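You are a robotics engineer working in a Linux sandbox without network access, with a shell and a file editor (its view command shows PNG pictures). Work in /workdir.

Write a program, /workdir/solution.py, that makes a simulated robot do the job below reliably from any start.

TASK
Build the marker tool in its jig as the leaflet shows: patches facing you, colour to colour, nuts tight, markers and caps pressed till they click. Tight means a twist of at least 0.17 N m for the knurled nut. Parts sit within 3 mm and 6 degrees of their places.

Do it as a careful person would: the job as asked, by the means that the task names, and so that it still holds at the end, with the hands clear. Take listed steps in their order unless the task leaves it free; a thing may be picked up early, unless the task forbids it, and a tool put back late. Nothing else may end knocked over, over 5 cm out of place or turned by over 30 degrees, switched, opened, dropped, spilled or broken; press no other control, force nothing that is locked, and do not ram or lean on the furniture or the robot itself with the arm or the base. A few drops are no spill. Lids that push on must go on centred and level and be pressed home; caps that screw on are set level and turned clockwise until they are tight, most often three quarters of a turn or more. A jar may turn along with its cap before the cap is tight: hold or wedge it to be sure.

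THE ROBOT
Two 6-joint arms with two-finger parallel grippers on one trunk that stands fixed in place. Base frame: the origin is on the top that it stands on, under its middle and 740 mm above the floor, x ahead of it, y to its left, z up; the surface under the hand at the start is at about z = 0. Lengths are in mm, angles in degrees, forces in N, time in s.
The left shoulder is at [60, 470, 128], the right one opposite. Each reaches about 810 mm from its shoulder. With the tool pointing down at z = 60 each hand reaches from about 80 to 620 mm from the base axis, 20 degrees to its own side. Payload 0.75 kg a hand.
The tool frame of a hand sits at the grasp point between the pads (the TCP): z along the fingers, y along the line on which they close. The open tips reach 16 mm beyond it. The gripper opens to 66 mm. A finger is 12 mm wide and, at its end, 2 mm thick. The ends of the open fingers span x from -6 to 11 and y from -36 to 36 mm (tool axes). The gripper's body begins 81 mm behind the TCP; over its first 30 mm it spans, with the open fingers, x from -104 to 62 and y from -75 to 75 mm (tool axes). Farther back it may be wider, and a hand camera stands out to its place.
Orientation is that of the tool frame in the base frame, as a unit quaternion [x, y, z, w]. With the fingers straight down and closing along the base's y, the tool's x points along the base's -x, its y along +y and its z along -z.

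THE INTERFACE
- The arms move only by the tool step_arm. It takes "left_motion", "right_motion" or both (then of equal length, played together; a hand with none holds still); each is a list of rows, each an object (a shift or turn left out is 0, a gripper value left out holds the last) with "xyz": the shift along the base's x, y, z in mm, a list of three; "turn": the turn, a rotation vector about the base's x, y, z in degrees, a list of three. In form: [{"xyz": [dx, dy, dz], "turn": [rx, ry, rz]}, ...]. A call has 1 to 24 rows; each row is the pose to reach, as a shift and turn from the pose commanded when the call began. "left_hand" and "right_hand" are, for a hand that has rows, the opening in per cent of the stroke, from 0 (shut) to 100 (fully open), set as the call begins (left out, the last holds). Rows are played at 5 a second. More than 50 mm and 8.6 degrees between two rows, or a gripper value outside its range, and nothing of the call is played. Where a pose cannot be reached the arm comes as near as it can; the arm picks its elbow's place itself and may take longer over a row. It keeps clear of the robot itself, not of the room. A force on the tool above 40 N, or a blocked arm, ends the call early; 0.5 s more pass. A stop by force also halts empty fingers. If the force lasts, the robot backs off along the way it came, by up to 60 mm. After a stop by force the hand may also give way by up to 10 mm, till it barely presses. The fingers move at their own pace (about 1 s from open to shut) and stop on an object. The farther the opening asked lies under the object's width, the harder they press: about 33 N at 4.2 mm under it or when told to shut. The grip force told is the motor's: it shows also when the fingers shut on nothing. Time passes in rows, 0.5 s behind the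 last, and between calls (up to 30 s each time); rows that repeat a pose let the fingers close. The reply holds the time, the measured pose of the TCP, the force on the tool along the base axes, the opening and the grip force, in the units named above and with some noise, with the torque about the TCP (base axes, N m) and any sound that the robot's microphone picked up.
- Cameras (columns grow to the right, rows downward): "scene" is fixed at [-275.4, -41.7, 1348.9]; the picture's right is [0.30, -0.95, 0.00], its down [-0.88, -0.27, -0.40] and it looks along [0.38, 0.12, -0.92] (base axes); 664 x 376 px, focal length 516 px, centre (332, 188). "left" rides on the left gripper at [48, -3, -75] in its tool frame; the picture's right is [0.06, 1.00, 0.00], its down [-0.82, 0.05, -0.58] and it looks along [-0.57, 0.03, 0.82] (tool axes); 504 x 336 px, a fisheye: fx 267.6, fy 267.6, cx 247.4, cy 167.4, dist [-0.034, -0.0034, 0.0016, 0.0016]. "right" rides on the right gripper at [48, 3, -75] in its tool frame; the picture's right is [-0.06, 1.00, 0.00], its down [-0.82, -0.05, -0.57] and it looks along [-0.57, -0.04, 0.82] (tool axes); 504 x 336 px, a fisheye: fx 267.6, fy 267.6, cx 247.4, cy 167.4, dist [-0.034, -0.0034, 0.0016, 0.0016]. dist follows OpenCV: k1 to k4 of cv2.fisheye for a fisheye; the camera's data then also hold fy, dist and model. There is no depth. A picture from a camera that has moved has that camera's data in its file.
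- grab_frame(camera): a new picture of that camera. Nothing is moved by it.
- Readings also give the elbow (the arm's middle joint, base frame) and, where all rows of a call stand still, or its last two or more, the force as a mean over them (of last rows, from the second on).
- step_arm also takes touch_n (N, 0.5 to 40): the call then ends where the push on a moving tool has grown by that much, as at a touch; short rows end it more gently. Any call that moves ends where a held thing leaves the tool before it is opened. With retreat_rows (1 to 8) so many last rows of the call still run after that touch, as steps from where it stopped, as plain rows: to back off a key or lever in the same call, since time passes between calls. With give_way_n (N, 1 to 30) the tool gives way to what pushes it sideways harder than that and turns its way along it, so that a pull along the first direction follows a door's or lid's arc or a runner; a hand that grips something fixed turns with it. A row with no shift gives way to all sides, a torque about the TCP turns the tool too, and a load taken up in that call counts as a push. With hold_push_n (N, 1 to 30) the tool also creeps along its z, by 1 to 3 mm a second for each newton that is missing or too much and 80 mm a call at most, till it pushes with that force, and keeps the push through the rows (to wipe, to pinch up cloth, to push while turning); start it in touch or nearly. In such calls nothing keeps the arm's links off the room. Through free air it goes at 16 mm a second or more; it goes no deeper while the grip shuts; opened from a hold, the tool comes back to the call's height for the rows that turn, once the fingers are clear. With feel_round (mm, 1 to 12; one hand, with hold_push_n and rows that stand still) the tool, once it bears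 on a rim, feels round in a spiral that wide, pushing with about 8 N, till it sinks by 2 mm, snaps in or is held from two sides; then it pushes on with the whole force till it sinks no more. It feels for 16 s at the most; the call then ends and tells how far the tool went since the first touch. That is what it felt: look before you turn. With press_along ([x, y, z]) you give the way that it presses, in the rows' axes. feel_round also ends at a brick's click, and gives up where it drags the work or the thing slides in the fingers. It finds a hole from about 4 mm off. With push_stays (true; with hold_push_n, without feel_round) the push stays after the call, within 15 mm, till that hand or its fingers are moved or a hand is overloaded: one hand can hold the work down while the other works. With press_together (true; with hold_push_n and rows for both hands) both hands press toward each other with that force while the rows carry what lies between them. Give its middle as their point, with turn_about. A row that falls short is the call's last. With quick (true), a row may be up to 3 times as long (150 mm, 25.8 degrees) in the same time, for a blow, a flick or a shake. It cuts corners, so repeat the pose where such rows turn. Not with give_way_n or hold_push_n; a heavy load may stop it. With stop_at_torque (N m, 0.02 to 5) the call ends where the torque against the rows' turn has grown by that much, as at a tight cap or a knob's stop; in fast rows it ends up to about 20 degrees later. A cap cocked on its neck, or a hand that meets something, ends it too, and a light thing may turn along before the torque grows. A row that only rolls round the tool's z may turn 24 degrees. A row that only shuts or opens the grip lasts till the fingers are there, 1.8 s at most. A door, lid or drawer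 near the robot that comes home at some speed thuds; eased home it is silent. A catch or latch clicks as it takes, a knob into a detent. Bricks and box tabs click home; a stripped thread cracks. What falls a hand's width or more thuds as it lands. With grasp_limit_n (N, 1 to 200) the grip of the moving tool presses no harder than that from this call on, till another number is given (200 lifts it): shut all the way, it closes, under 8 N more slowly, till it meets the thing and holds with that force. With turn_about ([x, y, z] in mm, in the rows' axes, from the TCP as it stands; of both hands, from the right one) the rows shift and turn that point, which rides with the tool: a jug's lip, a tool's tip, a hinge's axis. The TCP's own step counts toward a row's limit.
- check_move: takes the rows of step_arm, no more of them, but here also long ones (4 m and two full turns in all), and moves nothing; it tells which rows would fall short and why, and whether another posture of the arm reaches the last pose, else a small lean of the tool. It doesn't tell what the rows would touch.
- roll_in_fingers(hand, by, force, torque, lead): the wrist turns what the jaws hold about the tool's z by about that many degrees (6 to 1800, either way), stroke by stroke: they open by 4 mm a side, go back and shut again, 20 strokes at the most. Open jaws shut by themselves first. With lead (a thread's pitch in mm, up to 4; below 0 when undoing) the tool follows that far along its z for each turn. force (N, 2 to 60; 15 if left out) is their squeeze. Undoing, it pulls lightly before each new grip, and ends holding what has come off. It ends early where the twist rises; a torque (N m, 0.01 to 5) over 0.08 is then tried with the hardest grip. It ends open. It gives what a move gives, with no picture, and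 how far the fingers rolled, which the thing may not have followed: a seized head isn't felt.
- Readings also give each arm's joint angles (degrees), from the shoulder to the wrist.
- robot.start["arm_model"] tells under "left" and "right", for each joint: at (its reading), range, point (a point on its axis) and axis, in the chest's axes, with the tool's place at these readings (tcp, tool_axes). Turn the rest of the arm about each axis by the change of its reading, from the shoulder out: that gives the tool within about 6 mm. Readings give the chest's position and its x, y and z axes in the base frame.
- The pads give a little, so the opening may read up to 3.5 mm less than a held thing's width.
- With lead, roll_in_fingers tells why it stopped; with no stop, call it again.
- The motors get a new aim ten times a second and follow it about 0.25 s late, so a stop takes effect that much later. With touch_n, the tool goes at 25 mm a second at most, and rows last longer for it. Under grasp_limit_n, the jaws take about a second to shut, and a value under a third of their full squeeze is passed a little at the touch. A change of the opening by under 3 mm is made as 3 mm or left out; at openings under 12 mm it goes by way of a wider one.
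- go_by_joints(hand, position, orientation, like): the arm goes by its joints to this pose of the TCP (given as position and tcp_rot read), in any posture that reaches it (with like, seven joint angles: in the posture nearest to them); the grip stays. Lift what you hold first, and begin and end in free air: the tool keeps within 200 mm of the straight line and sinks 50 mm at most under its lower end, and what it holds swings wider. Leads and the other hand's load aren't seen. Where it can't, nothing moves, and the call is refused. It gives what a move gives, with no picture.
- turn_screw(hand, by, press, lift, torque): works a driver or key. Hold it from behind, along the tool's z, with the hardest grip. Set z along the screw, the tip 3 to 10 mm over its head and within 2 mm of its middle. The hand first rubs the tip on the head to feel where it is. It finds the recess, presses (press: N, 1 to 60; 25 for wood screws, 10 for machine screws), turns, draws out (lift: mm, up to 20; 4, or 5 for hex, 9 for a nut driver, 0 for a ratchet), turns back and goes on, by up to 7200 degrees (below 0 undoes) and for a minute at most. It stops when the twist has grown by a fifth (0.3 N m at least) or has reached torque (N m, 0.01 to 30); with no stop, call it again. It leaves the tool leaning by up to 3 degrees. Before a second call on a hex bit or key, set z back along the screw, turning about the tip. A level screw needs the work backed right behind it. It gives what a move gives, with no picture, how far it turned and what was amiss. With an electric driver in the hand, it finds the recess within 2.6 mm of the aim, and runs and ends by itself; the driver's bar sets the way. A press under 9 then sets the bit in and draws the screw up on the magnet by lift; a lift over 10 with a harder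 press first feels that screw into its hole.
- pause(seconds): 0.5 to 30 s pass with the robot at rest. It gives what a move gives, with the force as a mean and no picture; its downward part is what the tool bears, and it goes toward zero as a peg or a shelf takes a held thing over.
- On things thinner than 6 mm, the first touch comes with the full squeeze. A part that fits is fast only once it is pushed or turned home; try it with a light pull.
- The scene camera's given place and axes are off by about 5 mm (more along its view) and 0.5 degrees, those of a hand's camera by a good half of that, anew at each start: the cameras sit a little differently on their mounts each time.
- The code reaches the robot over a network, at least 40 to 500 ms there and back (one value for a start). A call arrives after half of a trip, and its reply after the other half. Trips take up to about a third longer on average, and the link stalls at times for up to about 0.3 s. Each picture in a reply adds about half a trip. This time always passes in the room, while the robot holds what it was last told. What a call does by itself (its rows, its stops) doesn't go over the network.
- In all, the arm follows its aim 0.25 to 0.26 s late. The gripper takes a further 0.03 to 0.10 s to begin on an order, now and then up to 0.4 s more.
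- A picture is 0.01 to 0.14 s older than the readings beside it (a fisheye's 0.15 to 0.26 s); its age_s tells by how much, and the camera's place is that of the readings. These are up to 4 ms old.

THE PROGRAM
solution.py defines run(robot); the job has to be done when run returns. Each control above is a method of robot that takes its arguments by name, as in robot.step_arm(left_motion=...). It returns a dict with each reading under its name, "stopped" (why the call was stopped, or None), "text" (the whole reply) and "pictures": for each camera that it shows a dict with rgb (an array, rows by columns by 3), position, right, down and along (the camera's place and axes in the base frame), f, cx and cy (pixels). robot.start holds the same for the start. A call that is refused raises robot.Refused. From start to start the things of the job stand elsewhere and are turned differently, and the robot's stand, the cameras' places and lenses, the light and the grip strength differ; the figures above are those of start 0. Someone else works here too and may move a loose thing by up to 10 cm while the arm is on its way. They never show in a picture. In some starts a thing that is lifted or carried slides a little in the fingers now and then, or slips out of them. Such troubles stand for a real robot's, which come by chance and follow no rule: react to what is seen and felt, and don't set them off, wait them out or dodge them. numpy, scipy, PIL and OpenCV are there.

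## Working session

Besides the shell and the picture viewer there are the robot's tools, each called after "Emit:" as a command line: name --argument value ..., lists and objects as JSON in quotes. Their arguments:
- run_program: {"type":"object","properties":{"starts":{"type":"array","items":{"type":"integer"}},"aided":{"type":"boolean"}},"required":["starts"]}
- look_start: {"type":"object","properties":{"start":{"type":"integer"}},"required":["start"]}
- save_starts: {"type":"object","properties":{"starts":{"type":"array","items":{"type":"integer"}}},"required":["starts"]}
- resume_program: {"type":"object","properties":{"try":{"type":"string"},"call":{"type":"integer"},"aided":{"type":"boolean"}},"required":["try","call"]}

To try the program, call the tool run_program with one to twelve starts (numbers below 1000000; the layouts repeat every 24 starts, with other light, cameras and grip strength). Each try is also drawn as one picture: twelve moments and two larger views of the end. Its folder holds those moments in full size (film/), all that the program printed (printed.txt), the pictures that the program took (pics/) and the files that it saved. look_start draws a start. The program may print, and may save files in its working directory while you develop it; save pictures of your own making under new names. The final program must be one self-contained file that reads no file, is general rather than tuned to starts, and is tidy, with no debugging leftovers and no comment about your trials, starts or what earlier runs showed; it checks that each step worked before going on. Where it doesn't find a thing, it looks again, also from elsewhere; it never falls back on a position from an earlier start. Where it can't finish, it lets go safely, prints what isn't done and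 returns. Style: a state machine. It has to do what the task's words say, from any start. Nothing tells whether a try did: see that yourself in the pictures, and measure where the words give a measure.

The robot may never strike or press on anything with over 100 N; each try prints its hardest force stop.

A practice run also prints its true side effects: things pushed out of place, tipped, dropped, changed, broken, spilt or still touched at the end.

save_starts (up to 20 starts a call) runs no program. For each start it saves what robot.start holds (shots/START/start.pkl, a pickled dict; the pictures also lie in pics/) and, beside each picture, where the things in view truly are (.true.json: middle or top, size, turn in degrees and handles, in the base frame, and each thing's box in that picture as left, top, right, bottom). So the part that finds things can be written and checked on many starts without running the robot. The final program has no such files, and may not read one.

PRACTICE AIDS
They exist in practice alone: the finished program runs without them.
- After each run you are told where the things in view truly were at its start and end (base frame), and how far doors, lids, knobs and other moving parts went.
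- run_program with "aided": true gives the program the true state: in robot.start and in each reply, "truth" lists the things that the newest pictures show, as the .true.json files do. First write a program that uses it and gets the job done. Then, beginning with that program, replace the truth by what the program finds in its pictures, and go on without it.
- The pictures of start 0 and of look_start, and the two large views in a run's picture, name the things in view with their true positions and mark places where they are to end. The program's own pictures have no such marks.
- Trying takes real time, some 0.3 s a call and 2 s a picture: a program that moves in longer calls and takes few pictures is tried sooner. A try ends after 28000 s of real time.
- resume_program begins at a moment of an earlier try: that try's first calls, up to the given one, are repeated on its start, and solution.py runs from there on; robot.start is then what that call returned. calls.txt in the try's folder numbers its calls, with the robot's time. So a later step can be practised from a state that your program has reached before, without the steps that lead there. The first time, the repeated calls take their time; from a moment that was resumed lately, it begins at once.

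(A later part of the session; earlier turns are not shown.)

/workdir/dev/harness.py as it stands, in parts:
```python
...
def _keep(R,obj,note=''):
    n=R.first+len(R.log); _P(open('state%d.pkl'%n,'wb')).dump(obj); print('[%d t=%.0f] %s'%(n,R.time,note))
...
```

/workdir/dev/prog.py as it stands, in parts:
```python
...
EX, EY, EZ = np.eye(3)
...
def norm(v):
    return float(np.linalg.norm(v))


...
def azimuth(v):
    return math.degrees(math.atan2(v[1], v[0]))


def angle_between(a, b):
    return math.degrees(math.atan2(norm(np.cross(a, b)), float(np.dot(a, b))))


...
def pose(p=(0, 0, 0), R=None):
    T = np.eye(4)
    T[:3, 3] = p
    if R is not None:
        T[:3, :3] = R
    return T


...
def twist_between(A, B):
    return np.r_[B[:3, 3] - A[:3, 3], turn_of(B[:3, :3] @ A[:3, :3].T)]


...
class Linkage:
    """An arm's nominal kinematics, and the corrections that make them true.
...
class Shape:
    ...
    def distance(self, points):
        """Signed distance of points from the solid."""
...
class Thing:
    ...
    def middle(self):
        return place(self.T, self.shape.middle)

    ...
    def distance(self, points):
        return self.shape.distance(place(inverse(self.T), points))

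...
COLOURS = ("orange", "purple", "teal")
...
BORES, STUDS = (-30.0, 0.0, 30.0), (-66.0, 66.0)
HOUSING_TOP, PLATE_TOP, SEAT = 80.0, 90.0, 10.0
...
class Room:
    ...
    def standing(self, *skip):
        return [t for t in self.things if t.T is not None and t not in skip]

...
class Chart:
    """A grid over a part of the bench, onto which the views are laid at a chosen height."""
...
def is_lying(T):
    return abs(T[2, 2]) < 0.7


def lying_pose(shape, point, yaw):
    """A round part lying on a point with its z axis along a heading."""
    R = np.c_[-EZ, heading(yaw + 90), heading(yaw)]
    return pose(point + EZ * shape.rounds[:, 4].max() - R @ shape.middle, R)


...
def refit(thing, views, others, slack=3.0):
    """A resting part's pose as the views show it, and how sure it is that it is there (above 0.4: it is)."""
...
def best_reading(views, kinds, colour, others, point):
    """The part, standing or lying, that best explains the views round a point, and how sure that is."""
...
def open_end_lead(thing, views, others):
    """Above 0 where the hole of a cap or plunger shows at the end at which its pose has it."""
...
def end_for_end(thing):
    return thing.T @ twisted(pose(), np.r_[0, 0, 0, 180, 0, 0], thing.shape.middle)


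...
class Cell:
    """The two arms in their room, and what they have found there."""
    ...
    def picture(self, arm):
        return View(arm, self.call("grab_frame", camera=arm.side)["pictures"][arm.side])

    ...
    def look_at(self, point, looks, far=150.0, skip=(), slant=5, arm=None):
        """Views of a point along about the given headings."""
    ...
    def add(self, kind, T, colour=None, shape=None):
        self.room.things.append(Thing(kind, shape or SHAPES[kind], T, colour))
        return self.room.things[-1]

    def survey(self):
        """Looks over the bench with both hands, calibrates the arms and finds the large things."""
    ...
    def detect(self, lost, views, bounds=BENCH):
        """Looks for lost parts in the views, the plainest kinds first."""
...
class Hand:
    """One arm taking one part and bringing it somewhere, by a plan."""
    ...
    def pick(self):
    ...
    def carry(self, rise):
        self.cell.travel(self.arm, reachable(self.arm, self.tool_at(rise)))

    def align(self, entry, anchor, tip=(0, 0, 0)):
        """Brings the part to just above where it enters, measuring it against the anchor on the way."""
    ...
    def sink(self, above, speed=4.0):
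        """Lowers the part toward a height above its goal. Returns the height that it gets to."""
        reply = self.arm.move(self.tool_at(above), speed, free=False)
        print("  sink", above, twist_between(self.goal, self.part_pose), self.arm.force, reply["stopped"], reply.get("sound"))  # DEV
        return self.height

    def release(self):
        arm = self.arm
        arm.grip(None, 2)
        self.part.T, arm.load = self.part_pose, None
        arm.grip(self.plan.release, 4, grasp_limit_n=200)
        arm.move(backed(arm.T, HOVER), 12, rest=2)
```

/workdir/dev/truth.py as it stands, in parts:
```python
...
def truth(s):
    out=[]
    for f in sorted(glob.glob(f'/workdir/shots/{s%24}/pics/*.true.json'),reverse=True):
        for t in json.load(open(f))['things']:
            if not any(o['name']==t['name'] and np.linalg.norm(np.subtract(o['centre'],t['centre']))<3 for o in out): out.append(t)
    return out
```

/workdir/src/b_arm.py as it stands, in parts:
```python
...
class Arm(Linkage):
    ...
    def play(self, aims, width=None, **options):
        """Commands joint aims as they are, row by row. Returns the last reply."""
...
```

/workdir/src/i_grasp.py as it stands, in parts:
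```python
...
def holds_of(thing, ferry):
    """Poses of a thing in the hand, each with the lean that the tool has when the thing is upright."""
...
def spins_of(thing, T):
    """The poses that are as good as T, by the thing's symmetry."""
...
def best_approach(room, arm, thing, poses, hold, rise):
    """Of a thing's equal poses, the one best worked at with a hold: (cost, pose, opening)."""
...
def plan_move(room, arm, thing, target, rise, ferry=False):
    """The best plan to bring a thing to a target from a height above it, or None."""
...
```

```bash
cd /workdir; cat src/i_grasp.py src/k_cell.py src/l_hands.py
```

```text
# ----------------------------------------------------------- planning grasps

PAD_MIDDLE, FINGER_END = 2.7, 15.5
HOVER = 42.0
# For each kind: its width in the fingers, the squeeze, the height of the grasp and that of the
# fingertips when the tool is upright, and how far it is lifted to come free.
GRIPS = {"housing": (34, 200, 68, 59, 30), "plate": (34, 200, 5.5, 1.8, 35), "spring": (20.4, 200, 22, 17.5, 40),
         "plunger": (18, 200, 43, 37, 40), "nut": (23.2, 25, 11, 6, 40), "marker": (11.4, 200, 58, 50, 48),
         "cap": (15.2, 200, 31, 24, 45)}
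LEANS = {"housing": (0, 15, -15, 30, -30), "plate": (0, 8, -8), "nut": (0,),
         "marker": (0, 15, 25, 35, 45, 55, 65, 75)}
ANY_LEAN = (0, 15, -15, 30, -30, 45, -45, 55, -55, 65, -65, 78, -78, 90, -90, 105, -105)


def holds_of(thing, ferry):
    """Poses of a thing in the hand, each with the lean that the tool has when the thing is upright."""
    _, _, height, tips, _ = GRIPS[thing.kind]
    leans = ANY_LEAN if ferry and thing.kind in ROUND else LEANS.get(thing.kind, ANY_LEAN[:11])
    for lean, look in itertools.product(leans, (0,) if thing.kind in ROUND else (0, 180)):
        R, deep = tool_turn(look, lean), height - tips
        if is_lying(thing.T):
            slant = math.radians(abs(90 - abs(lean)))
            deep = min(deep, (thing.shape.rounds[0, 4] - 1 - 5.5 * math.sin(slant)) / max(math.cos(slant), 0.1))
            if slant > 1:
                continue
        pad = np.array([1.0 if thing.kind == "nut" else PAD_MIDDLE, 0, FINGER_END - deep])
        yield inverse(pose(EZ * height - R @ pad, R)), lean


def spins_of(thing, T):
    """The poses that are as good as T, by the thing's symmetry."""
    if thing.kind not in ROUND:
        return [T @ flat_pose(0, 0, 0, a) for a in ((0, 180) if thing.kind == "plate" else (0,))]
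    if is_lying(T):
        level = unit(np.cross(EZ, T[:3, 2]))
        return [pose(T[:3, 3], np.c_[np.cross(y, T[:3, 2]), y, T[:3, 2]]) for y in (level, -level)]
    return [T @ flat_pose(0, 0, 0, a) for a in range(0, 360, 15)]


def reachable(arm, T):
    """The joint readings for a pose in the usual posture, or None."""
    return next((q for q in arm.solutions(T, 6) if q[4] > 14 and q[2] > 30), None)


def strain(q):
    return (abs(q[5]) / 150) ** 4 + (q[3] / 45) ** 2 + (max(55 - q[2], 0) / 15) ** 2 + (max(40 - q[4], 0) / 20) ** 2


def crowding(room, arm, q, width, thing):
    """A cost for how close the hand comes to other things; infinite where it would touch."""
    balls = body_balls(arm, q, width)
    gaps, fingers = room.gaps(balls, [thing]), balls[:, 3] == 0
    finger_gap = gaps[fingers].min()
    body_gap = min(gaps[~fingers].min(), (balls[~fingers, 2] - balls[~fingers, 3]).min(), guard_gap(arm, q, width))
    return math.inf if finger_gap < 0.8 or body_gap < 3 else 6 / (finger_gap + 1) + 25 / (body_gap + 2)


def backed(T, distance):
    return T @ pose((0, 0, -distance))


def best_approach(room, arm, thing, poses, hold, rise):
    """Of a thing's equal poses, the one best worked at with a hold: (cost, pose, opening)."""
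    best, options = (math.inf, None, None), []
    for T in poses:
        tool = T @ inverse(hold)
        qs = [reachable(arm, at) for at in (tool, backed(tool, HOVER), shifted(tool, rise * EZ))]
        if all(q is not None and np.abs(q - qs[0]).max() < 60 for q in qs):
            options.append((max(strain(q) for q in qs), T, qs))
    for cost, T, qs in sorted(options, key=lambda option: option[0]):
        for spare in (20, 12, 7):
            width, total = GRIPS[thing.kind][0] + spare, cost + 14 / spare
            for q, share in zip(qs, (1, 0.2, 0.2)):
                if total < best[0]:
                    total += share * crowding(room, arm, q, width, thing)
            if total < best[0]:
                best = total, T, width
    return best


class Plan:
    """How an arm takes a thing (at one of its equal poses) and where it puts it."""

    def __init__(self, cost, arm, hold, source, opening, target, release):
        self.cost, self.arm, self.hold = cost, arm, hold
        self.source, self.opening, self.target, self.release = source, opening, target, release


def plan_move(room, arm, thing, target, rise, ferry=False):
    """The best plan to bring a thing to a target from a height above it, or None."""
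    sources = spins_of(thing, thing.T)
    if thing.kind == "spring" and is_lying(thing.T):
        sources += spins_of(thing, end_for_end(thing))
    best = None
    for hold, lean in holds_of(thing, ferry):
        cost = ((abs(lean) - 90 * is_lying(target)) / 22) ** 2 + (lean < -20 and not ferry) * 3
        if best is None or cost < best.cost:
            take = best_approach(room, arm, thing, sources, hold, GRIPS[thing.kind][4])
            if take[1] is not None:
                put = best_approach(room, arm, thing, spins_of(thing, target), hold, rise)
                cost += take[0] + put[0]
                if cost < (best.cost if best else math.inf):
                    best = Plan(cost, arm, hold, *take[1:], *put[1:])
    return best


def viewpoint(room, arm, point, look, far, skip, slant):
    """Joint readings from which the camera sees a point well, about along a heading; or None."""
    options = []
    for swing, lean, more in itertools.product((0, 25, -25, 55, -55), (5, -12, 22, 40), (0, 45, 100)):
        options.append((abs(swing) / 30 + abs(lean - slant) / 25 + more / 35, look + swing, lean, far + more))
    for _, toward, lean, distance in sorted(options):
        R = tool_turn(toward, lean)
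        eye = point - distance * R @ arm.mount[:3, :3] @ unit([0, -0.26, 1])
        q = reachable(arm, pose(eye - R @ arm.true_mount()[:3, 3], R))
        if q is not None and room.clearance(arm, q, 66) > 10:
            if not any(t.hides(eye, point[None], 4)[0] for t in room.standing(*skip)):
                return q
    return None


# ------------------------------------------------------------------ the cell

PARK = {"left": ((300, 470, 260), 0), "right": ((300, -470, 260), 0)}
# Place of the tool, heading of the camera, lean and its heading.
SURVEY = {
    "left": [((190, 270, 200), -15, -20, -5), ((180, 140, 210), 0, -25, -20), ((190, 260, 210), 25, 20, -155),
             ((350, 110, 180), 70, 25, -110), ((420, 470, 210), 155, -25, 170), ((340, 420, 210), 25, -25, 30),
             ((260, 440, 220), 15, -20, 0), ((410, 460, 190), 25, 30, -145), ((220, 430, 180), -45, 0, 0),
             ((170, 80, 210), 125, 30, -35), ((390, 280, 210), 165, 20, -20), ((410, 490, 250), -170, 30, 20)],
    "right": [((390, -110, 230), -65, 20, 100), ((390, -40, 200), -35, 25, 130), ((160, 30, 200), 5, 20, 160),
              ((170, -110, 220), 95, -20, 90), ((310, -100, 190), 95, -20, 85), ((320, -180, 190), 100, 5, -55),
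              ((350, -170, 200), 160, 20, -35), ((410, -100, 230), -180, 30, -25)],
}


class Cell:
    """The two arms in their room, and what they have found there."""

    def __init__(self, robot):
        self.robot, self.room = robot, Room()
        self.left, self.right = self.arms = [Arm(self, side) for side in ("left", "right")]
        self.views, self.sounds = [], []
        self.jig = self.housing = self.plate = None

    def call(self, name, **arguments):
        reply = getattr(self.robot, name)(**arguments)
        if "left_position" in reply:
            for arm in self.arms:
                arm.take(reply)
                if arm.load is not None:
                    arm.load.T = arm.T @ arm.hold
        return reply

    def picture(self, arm):
        return View(arm, self.call("grab_frame", camera=arm.side)["pictures"][arm.side])

    def travel(self, arm, q, rest=2, width=None):
        """Goes to joint readings through free air, after the other arm has made room."""
        for other in self.arms:
            if other is not arm and norm(other.T[:3, 3] - PARK[other.side][0]) > 40 and q is not None:
                self.go(other, reachable(other, pose(PARK[other.side][0], tool_turn(0))), 0)
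        self.go(arm, q, rest, width)

    def go(self, arm, q, rest, width=None):
        way = None if q is None else self.room.way(arm, q, max(arm.width, width or 0))
        if way is None:
            raise Trouble(f"the {arm.side} arm has no free way")
        arm.follow(way, rest=rest, width=width)

    def look_from(self, arm, q):
        self.travel(arm, q, width=66 if arm.load is None else None)
        return self.picture(arm)

    def look_at(self, point, looks, far=150.0, skip=(), slant=5, arm=None):
        """Views of a point along about the given headings."""
        arm = arm or (self.left if point[1] > -30 else self.right)
        views = []
        for look in looks:
            q = viewpoint(self.room, arm, point, look, far, skip, slant)
            if q is not None and self.room.way(arm, q, 66) is not None:
                views.append(self.look_from(arm, q))
        return views

    def add(self, kind, T, colour=None, shape=None):
        self.room.things.append(Thing(kind, shape or SHAPES[kind], T, colour))
        return self.room.things[-1]

    def survey(self):
        """Looks over the bench with both hands, calibrates the arms and finds the large things."""
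        room = self.room
        unknown = [self.add("bench", pose(), shape=Shape([(30, 600, -700, 600, 0, 135)])),
                   self.add("leaflet", pose((455, 200, 0), about(1, 30)), shape=Shape([(0, 10, -260, 260, 0, 330)]))]
        for arm in self.arms:
            for point, *turns in SURVEY[arm.side]:
                q = reachable(arm, pose(point, tool_turn(*turns)))
                if room.way(arm, q, 66) is not None:
                    self.views.append(self.look_from(arm, q))
        room.things = room.standing(*unknown)
        points = calibrate(self.arms, self.views)
        for arm in self.arms:
            balance_colours(arm, self.views)
        jig, share = find_big("jig", Chart(self.views, (80, 420, 0, 400)), [], yaws=range(78, 103, 3))
        if share < 0.4:
            raise Trouble("the jig was not found")
        for arm in self.arms:
            arm.fix[14] -= jig[2, 3]
        for view in self.views:
            view.set_pose(shifted(view.T, -jig[2, 3] * EZ))
        self.jig = self.add("jig", flat_pose(*jig[:2, 3], 0, yaw_of(jig) - 180))
        bench = self.jig.T @ flat_pose(0, 0, 0, 90)
        room.wall = place(bench, (0, 436, 0))[1]
        self.add("other kit", bench, shape=Shape([(-60, 215, -900, -405, 0, 100), (250, 420, -900, -535, 0, 260)]))
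        room.things.append(find_leaflet(bench, points - jig[2, 3] * EZ, self.views, room.standing()))
        chart = Chart(self.views, step=2.5)
        for kind, yaws in (("marker rack", range(-150, -30, 4)), ("plate rack", range(-150, -30, 4))):
            T, share = find_big(kind, chart, room.standing(), yaws=yaws)
            if share > 0.35:
                self.add(kind, T)
        return chart

    def detect(self, lost, views, bounds=BENCH):
        """Looks for lost parts in the views, the plainest kinds first."""
        room, fine, coarse = self.room, Chart(views, bounds, 2.0), Chart(views, bounds, 3.0)
        of = lambda *kinds: [part for part in lost if part.kind in kinds and part.T is None]
        for part in lost:
            part.T = None
        for part in of("housing"):
            T, share = find_big("housing", fine, room.standing(), yaws=range(0, 180, 4))
            if share > 0.4:
                others = room.standing()
                part.T = max((T, T @ flat_pose(0, 0, 0, 180)), key=lambda T: patches_match(T, views, others))
        for part in of("plate"):
            T, share = find_big("plate", fine, room.standing(), (16.0, 0.0), range(0, 180, 4))
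            part.T = T if share > 0.4 else None
        for part, rack in itertools.product(of("marker"), [t for t in room.things if t.kind == "marker rack"]):
            holes = [rack.T @ pose((x, 0, 8.5)) for x in (-52, 0, 52)]
            shown = [colour_shown(part, T, views, room.standing()) for T in holes]
            part.T = holes[np.argmax(shown)] if max(shown) > 0.5 else None
        if of("nut"):
            for part, (found, likeness) in zip(of("nut"), find_nuts(fine, room.standing())):
                part.T = found.T if likeness > 0.5 else None
        for colour in COLOURS + (None,):
            wanted = [part for part in of("plunger", "cap", "marker", "spring") if part.colour == colour]
            kinds = sorted({part.kind for part in wanted})
            readings = find_blobs(coarse, kinds, colour, room.standing(), 5 if colour else 10) if wanted else []
            for found, contrast in readings:
                part = next((part for part in wanted if part.kind == found.kind and part.T is None), None)
                if part is not None and contrast > 0.4:
                    part.T = found.T


# ------------------------------------------------------------------ handling

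class Lost(Trouble):
    """A part is not where it was thought to be."""


class Hand:
    """One arm taking one part and bringing it somewhere, by a plan."""

    def __init__(self, cell, part, plan):
        self.cell, self.room, self.part, self.plan, self.arm = cell, cell.room, part, plan, plan.arm
        self.goal, self.views = plan.target, []

    def pick(self):
        arm, part, plan = self.arm, self.part, self.plan
        width, squeeze, _, _, lift = GRIPS[part.kind]
        spin = inverse(part.T) @ plan.source
        grasp = lambda: part.T @ spin @ inverse(plan.hold)
        self.cell.travel(arm, reachable(arm, backed(grasp(), HOVER)), width=plan.opening)
        views = []
        for distance in (20, 0):
            views.append(self.cell.picture(arm))
            T, sure = refit(part, views, self.room.standing(part))
            print("  pick", part, twist_between(part.T, T), round(sure, 2))  # DEV
            if sure < 0.4:
                raise Lost(f"the {part} is not where it was")
            part.T = T
            arm.move(backed(grasp(), distance), 14, rest=2)
        arm.settle(grasp(), side=0.9, height=0.9, tries=4)
        arm.grip(0, 5, grasp_limit_n=squeeze)
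        hold = inverse(arm.T) @ part.T @ spin
        print("  grip", arm.width, twist_between(plan.hold, hold))  # DEV
        if not width - 5 < arm.width < width + 2.5:
            raise Lost(f"the {part} is not between the fingers")
        arm.load, arm.hold = part, shifted(hold, -place(hold, self.held_point)[1] * EY)
        arm.move(shifted(arm.T, lift * EZ), 12, rest=2)
        self.look()

    @property
    def held_point(self):
        return EZ * GRIPS[self.part.kind][2]

    def look(self):
        """Takes a picture, and from it how the part sits in the fingers."""
        arm, part = self.arm, self.part
        view = self.cell.picture(arm)
        if not part.shape.clear:
            fits = [fit_edges(part.shape, shifted(view.tool @ arm.hold, -slid * EZ), [view], (1.5, 0.5, 1.5, 1, 3, 1),
                              reaches=(8, 5, 3, 2, 1.5, 1, 1), axes=view.tool[:3, :3], about=self.held_point)
                    for slid in (0, 5, 10)]
            T, share = max(fits, key=lambda fit: fit[1] + 0.05 * (fit is fits[0]))
            print("  hold", twist_between(arm.hold, inverse(view.tool) @ T), np.round([f[1] for f in fits], 2), arm.width)  # DEV
            if share > 0.25:
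                arm.hold = inverse(view.tool) @ T
        return view

    def tool_at(self, above):
        """The tool's pose with the part at a height above its goal."""
        return shifted(self.goal, above * EZ) @ inverse(self.arm.hold)

    @property
    def part_pose(self):
        return self.arm.T @ self.arm.hold

    @property
    def height(self):
        return self.part_pose[2, 3] - self.goal[2, 3]

    def carry(self, rise):
        self.cell.travel(self.arm, reachable(self.arm, self.tool_at(rise)))

    def align(self, entry, anchor, tip=(0, 0, 0)):
        """Brings the part to just above where it enters, measuring it against the anchor on the way."""
        arm, planned = self.arm, self.goal
        for above, side in ((entry + 11, 2.0), (entry + 4, 0.7)):
            arm.move(self.tool_at(above), 14, rest=2)
            arm.settle(self.tool_at(above), place(arm.hold, tip), side, 2.0, 3)
            view = self.look()
            T, share = fit_edges(anchor.shape, anchor.T, [view], (0.7, 0.7, 0.5, 0.1, 0.1, 0.2), self.room.standing(anchor))
            if share > 0.3:
                self.goal = T @ inverse(anchor.T) @ planned
            print("  anchor", twist_between(planned, self.goal), round(share, 2))  # DEV
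        ok = arm.settle(self.tool_at(entry + 3), place(arm.hold, tip), 0.4, 1.5)
        print("  aligned", ok, place(self.part_pose, tip) - place(self.goal, tip), turn_of(self.part_pose[:3, :3] @ self.goal[:3, :3].T))  # DEV

    def sink(self, above, speed=4.0):
        """Lowers the part toward a height above its goal. Returns the height that it gets to."""
        reply = self.arm.move(self.tool_at(above), speed, free=False)
        print("  sink", above, twist_between(self.goal, self.part_pose), self.arm.force, reply["stopped"], reply.get("sound"))  # DEV
        return self.height

    def release(self):
        arm = self.arm
        arm.grip(None, 2)
        self.part.T, arm.load = self.part_pose, None
        arm.grip(self.plan.release, 4, grasp_limit_n=200)
        arm.move(backed(arm.T, HOVER), 12, rest=2)
```

```bash
cd /workdir; cat dev/build.py dev/harness.py dev/off.py dev/x1.py dev/x2.py dev/truth.py; ls runs; ls shots/19 shots/19/pics
```

```text
import sys,glob
src=''.join(open(f).read() for f in sorted(glob.glob('/workdir/src/*.py')))
extra=''.join(open('/workdir/dev/'+f).read() for f in sys.argv[1:])
open('/workdir/solution.py','w').write(src+'\n'+extra+open('/workdir/dev/harness.py').read())
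compile(open('/workdir/solution.py').read(),'s','exec')


# ---- development harness
import pickle as _pk, time as _tm, threading as _th, os as _os, sys as _sys, faulthandler as _fh, traceback as _tb, io as _io
np.set_printoptions(suppress=True,precision=2,linewidth=170)
class _Rec:
    def __init__(s,robot):
        s._r=robot; s.start=robot.start; s.Refused=robot.Refused; s.log=[]; s.truth=robot.start.get('truth'); s.first=0; s.cell=None; s.time=0
    def __getattr__(s,name):
        if name.startswith('_'): raise AttributeError(name)
        def f(**k):
            r=getattr(s._r,name)(**k); s.truth=r.get('truth',s.truth); s.time=r.get('time_s',s.time); d=dict(r)
            if s.cell is not None: d['_arms']=[dict(aim_q=a.aim_q.copy(),fix=a.fix.copy(),hold=a.hold,load=str(a.load)) for a in s.cell.arms]
            s.log.append((name,k,d)); return r
        return f
    def save(s):
        _pk.dump(dict(start=s.start,log=s.log,first=s.first),open('log.pkl','wb'))
class _P(_pk.Pickler):
    def persistent_id(s,o):
        if isinstance(o,_Rec): return 'robot'
        if isinstance(o,Shape):
            for k,v in SHAPES.items():
                if v is o: return 'shape:'+k
        if isinstance(o,dict) and any(isinstance(k,tuple) or k in('open','chroma') for k in o) and all(isinstance(v,(np.ndarray,tuple)) for v in o.values()): return 'cache'
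        if isinstance(o,type) and o.__module__==Thing.__module__: return 'class:'+o.__name__
class _U(_pk.Unpickler):
    def persistent_load(s,k):
        return s.robot if k=='robot' else {} if k=='cache' else SHAPES[k[6:]] if k.startswith('shape:') else globals()[k[6:]]
def _keep(R,obj,note=''):
    n=R.first+len(R.log); _P(open('state%d.pkl'%n,'wb')).dump(obj); print('[%d t=%.0f] %s'%(n,R.time,note))
def _restore(R,run,n):
    u=_U(open('/workdir/runs/%s/state%d.pkl'%(run,n),'rb')); u.robot=R; R.first=n; o=u.load()
    c=o[0] if isinstance(o,tuple) else getattr(o,'cell',o); R.cell=c
    for a in c.arms: a.astray=getattr(a,'astray',np.zeros(6,bool))
    return o
_run0=run
def run(robot):
    R=_Rec(robot); t0=_tm.time()
    def dog():
        _tm.sleep(_LIMIT); print('WATCHDOG'); _sys.stdout.flush(); _fh.dump_traceback(); R.save(); _os._exit(3)
    _th.Thread(target=dog,daemon=True).start()
    try: _run0(R)
    except Exception: print(_tb.format_exc()[-1500:])
    finally:
        R.save(); print('real %.0f s cpu %.0f s'%(_tm.time()-t0,_tm.process_time()))
import sys,pickle,glob,time,types
import numpy as np
np.set_printoptions(suppress=True,precision=2,linewidth=170)
SRC=''.join(open(f).read() for f in sorted(glob.glob('/workdir/src/*.py')))
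open('/workdir/dev/prog.py','w').write(SRC); sys.path.insert(0,'/workdir/dev')
import prog; from prog import *
def load(name):
    D=pickle.load(open(f'/workdir/runs/{name}/log.pkl','rb'))
    cell=types.SimpleNamespace(robot=types.SimpleNamespace(start=D['start']))
    arms=[Arm(cell,h) for h in('left','right')]; views=[]
    for n,(c,k,r) in enumerate(D['log']):
        if 'left_position' in r:
            for a in arms: a.take(r)
        if c=='grab_frame' and k['camera']!='scene':
            v=View(arms[k['camera']=='right'],r['pictures'][k['camera']]); v.call=n+1; v.truth=r.get('truth'); views.append(v)
    return arms,views,D
def sheet(ims,cols,f='/workdir/v/a.png'):
    w=max(i.shape[1] for i in ims);h=max(i.shape[0] for i in ims); M=np.zeros((h*((len(ims)+cols-1)//cols),w*cols,3),np.uint8)
    for k,i in enumerate(ims): M[(k//cols)*h:(k//cols)*h+i.shape[0],(k%cols)*w:(k%cols)*w+i.shape[1]]=i if i.ndim==3 else i[...,None]
    cv2.imwrite(f,M[...,::-1])
def ortho(views,o,ex,ey,w,h,s=5,mincos=0.5,grid=10,gain=1.6):
    o,ex,ey=map(lambda a:np.array(a,float),(o,ex,ey)); n=np.cross(ex,ey)
    u,v=np.meshgrid((np.arange(int(w*s))+.5)/s-w/2,h/2-(np.arange(int(h*s))+.5)/s); P=o+u[...,None]*ex+v[...,None]*ey
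    L=[sample(V.rgb,V.project(P),cv2.INTER_CUBIC) for V in views if unit(V.eye-o)@n>mincos]
    A=(255*np.clip(np.median(L,0)*gain/255,0,1)**0.75).astype(np.uint8)
    for x in np.arange(-(w//2//grid)*grid,w/2,grid):
        for y in np.arange(-(h//2//grid)*grid,h/2,grid): cv2.circle(A,(int((x+w/2)*s),int((h/2-y)*s)),1+int(x==0 and y==0),(255,255,0) if x and y else (255,0,0),-1)
    return A
def load19():
    arms,views,D=load('009_start19'); fixes,Ts=pickle.load(open('/workdir/dev/c19.pkl','rb'))
    for a,f in zip(arms,fixes): a.fix[:]=f
    for v in views: v.locate()
    for v,T in zip(views,Ts): v.set_pose(T)
    return arms,views,D
def crop(v,p,r=45,s=4,gain=1.7):
    u=v.project(p) if len(p)==3 else np.array(p); M=np.array([[-s,0,(r+u[0])*s],[0,-s,(r+u[1])*s]])
    A=cv2.warpAffine(v.rgb,M,(2*r*s,2*r*s),flags=cv2.INTER_CUBIC)
    return (255*np.clip(A*gain/255,0,1)**0.75).astype(np.uint8),M
import os
def cal(name,n=None):
    arms,views,D=load(name); f=f'/workdir/runs/{name}/cal.pkl'; views=views[:n]
    if not os.path.exists(f):
        use=[a for a in arms if any(v.arm is a for v in views)]
        pts=calibrate(use,views); pickle.dump(([a.fix for a in arms],[v.T for v in views],pts),open(f,'wb'))
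    fixes,Ts,pts=pickle.load(open(f,'rb'))
    for a,x in zip(arms,fixes): a.fix[:]=x
    for v,T in zip(views,Ts): v.locate(); v.set_pose(T)
    return arms,views,pts
RUNS=['010_start%d'%s for s in(29,32,41,47,33,36)]
def big(r): return [Thing(k,SHAPES[k],T) for k,T in pickle.load(open(f'/workdir/runs/{r}/big.pkl','rb'))]
def to_mine(r):
    from truth import truth
    TR=truth(int(r.split('start')[1])); B={t.kind:t for t in big(r)}
    a=np.array([[t for t in TR if t['name'].endswith(n)][0]['centre'][:2] for n in('housing','plate','orange marker')]); b=np.array([B[k].T[:2,3] for k in('housing','plate','marker rack')])
    A,Bc=a-a.mean(0),b-b.mean(0); th=np.arctan2((A[:,0]*Bc[:,1]-A[:,1]*Bc[:,0]).sum(),(A*Bc).sum()); R=about(2,np.degrees(th))
    T=pose(np.r_[b.mean(0),0]-R@np.r_[a.mean(0),0],R)
    for t in TR: t['p']=place(T,t['centre'])
    return TR
import pickle as _pk
class _U(_pk.Unpickler):
    def persistent_load(s,k):
        return None if k=='robot' else {} if k=='cache' else SHAPES[k[6:]] if k.startswith('shape:') else getattr(prog,k[6:])
def state(run,n): return _U(open('/workdir/runs/%s/state%d.pkl'%(run,n),'rb')).load()
def log(run): return pickle.load(open(f'/workdir/runs/{run}/log.pkl','rb'))
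def trace(run,a=0,b=None,side='left'):
    D=log(run); L=Linkage(side); k0=side=='right'; G=D['log']
    for i,(n,k,r) in list(enumerate(G))[a:b]:
        if side+'_position' not in r or n=='grab_frame': print(D['first']+i+1,n); continue
        T=pose(r[side+'_position'],Rotation.from_quat(r[side+'_tcp_rot']).as_matrix()); q=L.refine(np.delete(np.array(r[side+'_joint angles'],float),2),T)
        aim=G[min(i+1,len(G)-1)][2]['_arms'][k0]['aim_q']; L.fix=r['_arms'][k0]['fix']
        print(D['first']+i+1,n[:4],len(k.get(side+'_motion',[])),L.tool(q)[:3,3],'d',twist_between(T,L.nominal(aim)).round(1),'dq',aim-q,'F',np.array(r.get(side+'_mean force',r[side+'_force'])),r[side+'_width'],r['stopped'] or '')
def pics(run,calls=None):
    D=log(run); return [list(r['pictures'].values())[0]['rgb'] for i,(n,k,r) in enumerate(D['log']) if n=='grab_frame' and (calls is None or D['first']+i+1 in calls)]
def bright(i,g=1.7): return (255*np.clip(i*g/255,0,1)**0.75).astype(np.uint8)
def plot(curves,w=420,h=320,title=''):
    A=np.full((h,w,3),255,np.uint8); al=np.vstack([np.c_[x,y] for x,y in curves]); lo,hi=al.min(0),al.max(0); hi=np.maximum(hi,lo+1e-6)
    f=lambda p:np.c_[20+(p[:,0]-lo[0])/(hi[0]-lo[0])*(w-40),h-20-(p[:,1]-lo[1])/(hi[1]-lo[1])*(h-50)].astype(np.int32)
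    for k,(x,y) in enumerate(curves):
        P=f(np.c_[x,y]); col=[(200,0,0),(0,130,0),(0,0,220),(200,120,0),(150,0,150),(0,150,150)][k%6]; cv2.polylines(A,[P],False,col,1,cv2.LINE_AA)
        for p in P: cv2.circle(A,tuple(map(int,p)),2,col,-1)
    cv2.putText(A,'%s x %.2f..%.2f y %.2f..%.2f'%(title,lo[0],hi[0],lo[1],hi[1]),(5,15),0,0.45,(0,0,0),1,cv2.LINE_AA); return A
def views_of(run,c):
    """views of a run's pictures, by call number, with the calibration of cell c"""
    D=log(run); out={}
    for i,(n,k,r) in enumerate(D['log']):
        if 'left_position' in r:
            for a in c.arms: a.take(r)
        if n=='grab_frame': out[D['first']+i+1]=View(c.arms[k['camera']=='right'],r['pictures'][k['camera']])
    return out
def drawn(v,th,r=45,s=4,gain=1.7,T=None):
    T=th.T if T is None else T; A,M=crop(v,place(T,th.shape.middle),r,s,gain)
    for u in edge_samples(v,th.shape,T,spacing=2.5)[1]: cv2.circle(A,tuple(int(x) for x in M@np.r_[u,1]),1,(255,0,0),-1)
    return A
_LIMIT=500
def run(robot):
    c=_restore(robot,'014_start43',99); robot.cell=c; room=c.room; H=c.housing
    P=lambda k,col=None:[p for p in c.parts if p.kind==k and p.colour==col]
    vs=c.look_at(H.middle+30*EZ,(-50,50),170,[H,c.jig],22); T,s=refit(H,vs,room.standing(H)); print(twist_between(c.jig.T,T),s); H.T=T
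    for p,x in zip(P('spring')[:2],BORES):
        a=azimuth(p.middle-c.left.shoulder); vs=c.look_at(p.middle,(a-50,a+50),skip=[p],slant=22)
        p.T=best_reading(vs,('spring',),None,room.standing(p),p.middle*(1,1,0))[0].T
        goal=H.T@pose((x,0,80-15)); plan=plan_move(room,c.left,p,goal,45); h=Hand(c,p,plan)
        h.pick(); h.carry(45); h.align(15,H); h.sink(9); h.sink(0); h.release(); c.picture(c.left); p.T=None
        _keep(robot,c,'spring')
    for col,x in zip(COLOURS[:2],BORES):
        p=P('plunger',col)[0]
        goal=H.T@pose((x,0,80-28)); plan=plan_move(room,c.left,p,goal,60); h=Hand(c,p,plan)
        h.pick(); h.carry(60); h.align(28,H); _keep(robot,(c,h),'aligned')
        if h.sink(21)>24.5:
            r=c.left.play([c.left.aim_q]*2,hold_push_n=8,feel_round=4); print(r['text']); print(h.height)
        h.sink(0); h.release(); c.picture(c.left)
        _keep(robot,c,'plunger')
_LIMIT=500
def run(robot):
    c=_restore(robot,'014_start43',99); robot.cell=c; room=c.room; H=c.housing; arm=c.left
    P=lambda k,col=None:[p for p in c.parts if p.kind==k and p.colour==col]
    vs=c.look_at(H.middle+30*EZ,(-50,50),170,[H,c.jig],22); T,s=refit(H,vs,room.standing(H)); H.T=T
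    p=P('spring')[0]; a=azimuth(p.middle-c.left.shoulder); vs=c.look_at(p.middle,(a-50,a+50),skip=[p],slant=22)
    p.T=best_reading(vs,('spring',),None,room.standing(p),p.middle*(1,1,0))[0].T
    goal=H.T@pose((0,0,80)); plan=plan_move(room,c.left,p,goal,35); h=Hand(c,p,plan)
    h.pick(); h.carry(35); h.align(0,H); _keep(robot,(c,h),'aligned'); G=h.goal; hold=arm.hold
    for dx,dy in [(0,0),(0,1),(-1,0),(0,-1),(2,0),(0,2.5),(0,-2.5)]:
        h.goal=shifted(G,(dx,dy,0)); arm.move(h.tool_at(9),10); arm.move(h.tool_at(4),4); arm.settle(h.tool_at(3),place(arm.hold,(0,0,0)),0.4,2,3)
        a=twist_between(G,h.part_pose)[:3]; r=arm.move(h.tool_at(-5),3,free=False)
        print((dx,dy),a,'->',twist_between(G,h.part_pose)[:3],arm.force,(r['stopped'] or '')[:50])
        if arm.force[2]>8:
            t=robot.time; r=arm.play([arm.aim_q]*2,hold_push_n=5,feel_round=3); print('   feel',twist_between(G,h.part_pose),round(robot.time-t),(r['stopped'] or '')[30:80])
        arm.move(shifted(arm.T,(12-h.height)*EZ),8,rest=2); h.look()
import json,glob,pickle,numpy as np
def truth(s):
    out=[]
    for f in sorted(glob.glob(f'/workdir/shots/{s%24}/pics/*.true.json'),reverse=True):
        for t in json.load(open(f))['things']:
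            if not any(o['name']==t['name'] and np.linalg.norm(np.subtract(o['centre'],t['centre']))<3 for o in out): out.append(t)
    return out
002_start1
004_start0
005_start0
006_start19
007_start19
008_start19
008_start21
008_start4
009_start12
009_start19
009_start21
009_start4
009_start9
010_start29
010_start32
010_start33
010_start36
010_start41
010_start47
011_start43
012_start43
013_start43
014_start43
015_start43
016_start43
017_start43
018_start43
019_start43
shots/19:
pics
start.pkl

shots/19/pics:
000_left.json
000_left.png
000_left.true.json
000_right.json
000_right.png
000_right.true.json
000_scene.json
000_scene.png
000_scene.true.json
```

View /workdir/start0/pics/000_scene.png

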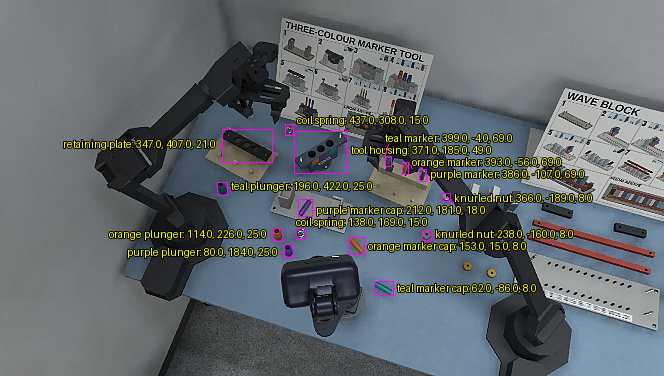

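```bash
cd /workdir; python3 - <<'E'
import sys; sys.path.insert(0,'dev')
from truth import truth
for t in truth(19): print({k:v for k,v in t.items() if k not in('box',)})
E
ls runs/019_start43 runs/019_start43/film; tail -5 runs/019_start43/calls.txt; cat runs/019_start43/printed.txt | tail -30
```

```text
{'name': 'tool housing', 'centre': [368.0, 206.0, 49.0], 'size': [156.0, 60.0, 98.0], 'yaw': -38.0, 'tilt': 0, 'foot_top_z': [0.0, 98.0]}
{'name': 'retaining plate', 'centre': [312.0, 497.0, 21.0], 'size': [156.0, 34.0, 10.0], 'yaw': -88.0, 'tilt': 0, 'foot_top_z': [16.0, 26.0]}
{'name': 'coil spring', 'centre': [193.0, 495.0, 10.0], 'size': [21.0, 20.0, 30.0], 'yaw': 87.0, 'tilt': 90, 'foot_top_z': [-4.0, 24.0]}
{'name': 'orange plunger', 'centre': [157.0, 275.0, 25.0], 'size': [22.0, 22.0, 50.0], 'yaw': 104.0, 'tilt': 0, 'foot_top_z': [0.0, 50.0]}
{'name': 'coil spring', 'centre': [417.0, 457.0, 15.0], 'size': [21.0, 20.0, 30.0], 'yaw': 174.0, 'tilt': 0, 'foot_top_z': [0.0, 30.0]}
{'name': 'purple plunger', 'centre': [372.0, 315.0, 25.0], 'size': [22.0, 22.0, 50.0], 'yaw': -138.0, 'tilt': 0, 'foot_top_z': [0.0, 50.0]}
{'name': 'coil spring', 'centre': [492.0, 497.0, 15.0], 'size': [21.0, 20.0, 30.0], 'yaw': -133.0, 'tilt': 0, 'foot_top_z': [0.0, 30.0]}
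{'name': 'teal plunger', 'centre': [182.0, 417.0, 25.0], 'size': [22.0, 22.0, 50.0], 'yaw': 27.0, 'tilt': 0, 'foot_top_z': [0.0, 50.0]}
{'name': 'orange marker', 'centre': [418.0, -76.0, 69.0], 'size': [14.0, 14.0, 122.0], 'yaw': 74.0, 'tilt': 0, 'foot_top_z': [8.0, 130.0]}
{'name': 'orange marker cap', 'centre': [372.0, 76.0, 8.0], 'size': [16.0, 16.0, 49.0], 'yaw': -20.0, 'tilt': 90, 'foot_top_z': [0.0, 16.0]}
{'name': 'purple marker', 'centre': [404.0, -126.0, 69.0], 'size': [14.0, 14.0, 122.0], 'yaw': 74.0, 'tilt': 0, 'foot_top_z': [8.0, 130.0]}
{'name': 'purple marker cap', 'centre': [107.0, 155.0, 8.0], 'size': [16.0, 16.0, 49.0], 'yaw': -159.0, 'tilt': 90, 'foot_top_z': [0.0, 16.0]}
{'name': 'teal marker', 'centre': [433.0, -26.0, 69.0], 'size': [14.0, 14.0, 122.0], 'yaw': 74.0, 'tilt': 0, 'foot_top_z': [8.0, 130.0]}
{'name': 'teal marker cap', 'centre': [165.0, 100.0, 8.0], 'size': [16.0, 16.0, 49.0], 'yaw': -32.0, 'tilt': 90, 'foot_top_z': [0.0, 16.0]}
{'name': 'knurled nut', 'centre': [229.0, -99.0, 8.0], 'size': [24.0, 24.0, 16.0], 'yaw': 116.0, 'tilt': 0, 'foot_top_z': [0.0, 16.0]}
{'name': 'knurled nut', 'centre': [247.0, -46.0, 8.0], 'size': [24.0, 24.0, 16.0], 'yaw': -99.0, 'tilt': 0, 'foot_top_z': [0.0, 16.0]}
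runs/019_start43:
calls.txt
film
film.png
log.pkl
pics
printed.txt
solution.py
state130.pkl

runs/019_start43/film:
00_193s.png
01_205s.png
02_217s.png
03_229s.png
04_242s.png
05_261s.png
06_275s.png
07_293s.png
08_310s.png
09_337s.png
10_358s.png
11_360s.png
180 344.1 s step_arm
181 345.8 s step_arm
182 357.6 s step_arm
183 359.6 s step_arm
184 359.7 s grab_frame
  pick spring [-1.   0.4  0.   0.   0.   0. ] 0.68
  pick spring [0. 0. 0. 0. 0. 0.] 0.7
  grip 19.6 [-0.74  1.28 -0.4  -0.52 -0.23 -0.07]
  anchor [-0.4   0.8   0.67  0.08 -0.16 -0.17] 0.6
  anchor [-0.24  0.8   0.45  0.06 -0.12 -0.18] 0.61
  aligned False [-1.14 -1.24  3.43] [-0.29  0.21  0.32]
[130 t=238] aligned
(0, 0) [-0.74 -1.64  3.43] -> [-0.73 -1.45 -1.27] [ 2.5 -1.9 15.1] 
   feel [ -2.09   0.84 -17.46  -0.52  -0.56   0.42] 16 it sank and bears again, or is held from two sides
(0, 1) [0.19 1.1  3.33] -> [ 0.13  0.79 -4.17] [ 0.2 -1.3  8.9] 
   feel [ -0.21   0.68 -17.7    0.18  -0.13  -0.56] 4 it sank and bears again, or is held from two sides
(-1, 0) [-1.07  0.75  2.42] -> [-1.74 -0.56 -3.68] [ 1.6 -1.2 12.4] 
   feel [ -1.89   2.49 -17.56  -0.46  -0.72   0.06] 11 it sank and bears again, or is held from two sides
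(0, -1) [ 0.28 -0.76  3.23] -> [ 0.44 -0.91 -3.98] [ 0.6 -2.4 10.7] 
   feel [ -1.72   1.93 -17.67  -0.37  -0.5    0.67] 10 it sank and bears again, or is held from two sides
(2, 0) [ 1.8  -0.09  3.73] -> [ 1.78  0.37 -3.98] [ 0.7 -1.   5.3] 
(0, 2.5) [0.01 2.25 3.74] -> [-0.53  3.36 -2.67] [-1.  -0.2 11.6] 
   feel [ -1.22  -1.36 -17.58   0.41  -0.72  -0.67] 14 it sank and bears again, or is held from two sides
(0, -2.5) [ 0.55 -1.98  2.32] -> [-0.38 -4.08 -4.28] [ 1.7  0.3 10.2] 
   feel [  1.07   2.16 -17.5   -0.5    0.54  -0.05] 12 it sank and bears again, or is held from two sides
real 117 s cpu 4 s
```

```bash
cd /workdir; grep -n "^_LIMIT" -A28 runs/014_start43/solution.py | head -50; python3 - <<'E'
import sys; sys.path.insert(0,'dev')
from truth import truth
for s in (2,6,20):
  print(s,[(t['name'].split()[-1][:4],*[int(v) for v in t['centre']],t['tilt']) for t in truth(s)])
E
```

```text
1662:_LIMIT=500
1663-def run(robot):
1664-    c=_restore(robot,'011_start43',43); robot.cell=c
1665-    c.detect(c.parts,c.views); room=c.room
1666-    P=lambda k,col=None:[p for p in c.parts if p.kind==k and p.colour==col]
1667-    for p in P('spring')+[P('cap',col)[0] for col in COLOURS]:
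1668-        a=azimuth(p.axis) if p.kind=='cap' else azimuth(p.middle-c.left.shoulder)
1669-        vs=c.look_at(p.middle,(a,a+180) if p.kind=='cap' else (a-50,a+50),skip=[p]); print(p,len(vs),open_end_lead(p,vs,room.standing(p)) if p.kind=='cap' else '')
1670-    _keep(robot,c,'looked')
1671-    goal=c.jig.T@pose((0,0,SEAT)); plan=plan_move(room,c.left,c.housing,goal,90)
1672-    h=Hand(c,c.housing,plan); print(plan.cost,plan.opening,plan.release,plan.hold)
1673-    h.pick(); h.carry(90); h.align(10,c.jig,(0,0,65)); h.sink(3); h.sink(-3); h.release()
1674-    v=c.picture(c.left); T,s=refit(c.housing,[v],room.standing(c.housing)); print(twist_between(goal,T),s); c.housing.T=T
1675-    _keep(robot,c,'housing')
1676-
1677-
1678-# ---- development harness
1679-import pickle as _pk, time as _tm, threading as _th, os as _os, sys as _sys, faulthandler as _fh, traceback as _tb, io as _io
1680-np.set_printoptions(suppress=True,precision=2,linewidth=170)
1681-class _Rec:
1682-    def __init__(s,robot):
1683-        s._r=robot; s.start=robot.start; s.Refused=robot.Refused; s.log=[]; s.truth=robot.start.get('truth'); s.first=0; s.cell=None; s.time=0
1684-    def __getattr__(s,name):
1685-        if name.startswith('_'): raise AttributeError(name)
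1686-        def f(**k):
1687-            r=getattr(s._r,name)(**k); s.truth=r.get('truth',s.truth); s.time=r.get('time_s',s.time); d=dict(r)
1688-            if s.cell is not None: d['_arms']=[dict(aim_q=a.aim_q.copy(),fix=a.fix.copy(),hold=a.hold,load=str(a.load)) for a in s.cell.arms]
1689-            s.log.append((name,k,d)); return r
1690-        return f
2 [('hous', 402, 161, 49, 0), ('plat', 393, 430, 21, 0), ('spri', 171, 155, 15, 0), ('plun', 528, 539, 25, 0), ('spri', 173, 358, 15, 0), ('plun', 120, 267, 25, 0), ('spri', 516, 466, 15, 0), ('plun', 439, 243, 25, 0), ('mark', 405, -19, 69, 0), ('cap', 258, -62, 8, 90), ('mark', 411, -70, 69, 0), ('cap', 308, 66, 8, 90), ('mark', 399, 33, 69, 0), ('cap', 105, 3, 8, 90), ('nut', 204, 58, 8, 0), ('nut', 430, -145, 8, 0)]
6 [('hous', 389, 203, 49, 0), ('plat', 346, 455, 21, 0), ('spri', 457, 531, 15, 0), ('plun', 415, 63, 25, 0), ('spri', 348, 305, 15, 0), ('plun', 506, 502, 25, 0), ('spri', 148, 342, 15, 0), ('plun', 431, 430, 25, 0), ('mark', 407, -69, 69, 0), ('cap', 231, 2, 8, 90), ('mark', 420, -120, 69, 0), ('cap', 166, -76, 8, 90), ('mark', 395, -19, 69, 0), ('cap', 72, 124, 8, 90), ('nut', 174, 210, 8, 0), ('nut', 149, 99, 8, 0)]
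20 [('hous', 330, 143, 49, 0), ('plat', 278, 410, 21, 0), ('spri', 175, 538, 15, 0), ('plun', 63, 311, 25, 0), ('spri', 235, 550, 15, 0), ('plun', 406, 472, 25, 0), ('spri', 129, 183, 15, 0), ('plun', 372, 355, 25, 0), ('mark', 341, -78, 69, 0), ('cap', 77, -12, 8, 90), ('mark', 340, -130, 69, 0), ('cap', 401, 242, 8, 90), ('mark', 341, -26, 69, 0), ('cap', 135, 8, 8, 90), ('nut', 212, -45, 8, 0), ('nut', 402, -121, 8, 0)]
```

```bash
cd /workdir; python3 - <<'E'
s=open('src/i_grasp.py').read()
new='''def free_spots(room, thing, arm):
    """Free places on the bench where an arm may set a thing down for the left one, the best first."""
    points = Chart([], (120, 440, -80, 460), 20).points(10).reshape(-1, 3)
    gaps = np.min([t.distance(points) for t in room.standing(thing)], axis=0) - thing.shape.radius
    reach = lambda shoulder: np.linalg.norm((points - shoulder)[:, :2], axis=1)
    cost = 900 / np.clip(gaps, 1e-3, 70) + sum(np.maximum(np.abs(reach(shoulder) - 360) - 110, 0) ** 2 / 400
                                               for shoulder in (arm.shoulder, LEFT_SHOULDER))
    spots = []
    for i in np.argsort(cost):
        if cost[i] < 110 and all(norm(points[i, :2] - spot[:2]) > 35 for spot in spots):
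            spots.append(points[i] * (1, 1, 0))
    return spots[:8]


def plan_aside(room, arm, left, thing, goal, rise):
    """A plan to set a thing down on the bench, from where the left arm can bring it to its goal; or None."""
    if all(best_approach(room, arm, thing, sources_of(thing, True), hold, 30)[1] is None for hold, _ in holds_of(thing, True)):
        return None
    for spot in free_spots(room, thing, arm):
        lying = thing.kind in ("cap", "marker") or is_lying(thing.T)
        options, was = [], thing.T
        for thing.T in [lying_pose(thing.shape, spot, yaw) for yaw in range(0, 360, 45)] if lying else [pose(spot)]:
            onward = plan_move(room, left, thing, goal, rise)
            if onward is not None:
                options.append((onward.cost, thing.T))
        thing.T = was
        for _, T in sorted(options, key=lambda option: option[0]):
            plan = plan_move(room, arm, thing, T, 50, True)
            if plan is not None:
                return plan
    return None


def viewpoint('''
s=s.replace('def viewpoint(',new)
s=s.replace('''    sources = spins_of(thing, thing.T)
    if thing.kind == "spring" and is_lying(thing.T):
        sources += spins_of(thing, end_for_end(thing))
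    best = None
''','''    sources, best = sources_of(thing, ferry), None
''')
s=s.replace('''def reachable(arm, T):''','''def sources_of(thing, ferry):
    """The equal poses at which a thing may be taken."""
    sources = spins_of(thing, thing.T)
    if thing.kind == "spring" and is_lying(thing.T):
        sources += spins_of(thing, end_for_end(thing))
    return sources


def reachable(arm, T):''')
s=s.replace('HOVER = 42.0\n','HOVER = 42.0\nLEFT_SHOULDER = Linkage("left").shoulder\n')
open('src/i_grasp.py','w').write(s)
E
cat > dev/x3.py <<'E'
_LIMIT=900
def P(c,k,col=None): return [p for p in c.parts if p.kind==k and p.colour==col]
def inspect(c,p):
    room=c.room; arm=c.left if p.middle[1]>-30 else c.right
    if p.kind=='spring':
        a=azimuth(p.middle-arm.shoulder); vs=c.look_at(p.middle,(a-50,a+50),skip=[p],slant=22)
        th,s=best_reading(vs,('spring',),None,room.standing(p),p.middle*(1,1,0)); p.T=th.T; print('inspect',p,p.middle,s)
    if p.kind=='cap':
        a=azimuth(p.axis); vs=c.look_at(p.middle,(a,a+180),skip=[p],slant=22); p.T,s=refit(p,vs,room.standing(p)); l=open_end_lead(p,vs,room.standing(p)); print('inspect',p,len(vs),s,l)
        if l<0: p.T=end_for_end(p)
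def fetch(c,p,goal,rise):
    inspect(c,p); plan=plan_move(c.room,c.left,p,goal,rise)
    if plan is None:
        plan=plan_aside(c.room,c.right,c.left,p,goal,rise); print('ferry',p,plan.cost,plan.target[:3,3])
        h=Hand(c,p,plan); h.pick(); h.carry(50); h.sink(8,14); h.sink(-0.5); h.release()
        plan=plan_move(c.room,c.left,p,goal,rise)
    print(p,'cost',round(plan.cost,1),'lean',angle_between(plan.hold[:3,2],-EZ))
    h=Hand(c,p,plan); h.pick(); h.carry(rise); return h
def feel(h,force,wide):
    t=h.cell.robot.time; r=h.arm.play([h.arm.aim_q]*2,hold_push_n=force,feel_round=wide,press_along=[0,0,-1]); print('   feel',twist_between(h.goal,h.part_pose),round(h.cell.robot.time-t),(r['stopped'] or '')[:120],r.get('sound'))
def run(robot):
    c=Cell(robot); robot.cell=c; c.survey(); room=c.room
    c.housing=H=c.add('housing',None); c.plate=c.add('plate',None)
    c.parts=[H,c.plate]+[c.add('nut',None) for _ in STUDS]+[c.add('spring',None) for _ in BORES]+[c.add(k,None,col) for k in('plunger','marker','cap') for col in COLOURS]
    c.detect(c.parts,c.views); print([(str(p),None if p.T is None else p.middle.round()) for p in c.parts]); _keep(robot,c,'found')
    goal=c.jig.T@pose((0,0,SEAT)); h=fetch(c,H,goal,90); h.align(10,c.jig,(0,0,65)); h.sink(3); h.sink(-3); h.release()
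    vs=c.look_at(H.middle+30*EZ,(-50,50),170,[H,c.jig],22); H.T=goal; T,s=refit(H,vs,room.standing(H)); print(twist_between(goal,T),s); H.T=T
    _keep(robot,c,'housing')
    for p,x in zip(P(c,'spring'),BORES):
        h=fetch(c,p,H.T@pose((x,0,80-15)),45); h.align(15,H); h.sink(9,3)
        if h.arm.force[2]>8: feel(h,5,3)
        else: h.sink(0)
        h.release(); c.picture(c.left); p.T=None; _keep(robot,c,'spring')
    for col,x in zip(COLOURS,BORES):
        p=P(c,'plunger',col)[0]; h=fetch(c,p,H.T@pose((x,0,80-22)),55); h.align(22,H); h.sink(15,3)
        if h.arm.force[2]>8: feel(h,5,3)
        else: h.sink(0)
        h.release(); c.picture(c.left); _keep(robot,c,'plunger')
    c.look_at(H.middle+30*EZ,(-50,50),150,room.things,22); _keep(robot,c,'plungers')
E
python3 dev/build.py x3.py
```

```text
(no output)
```

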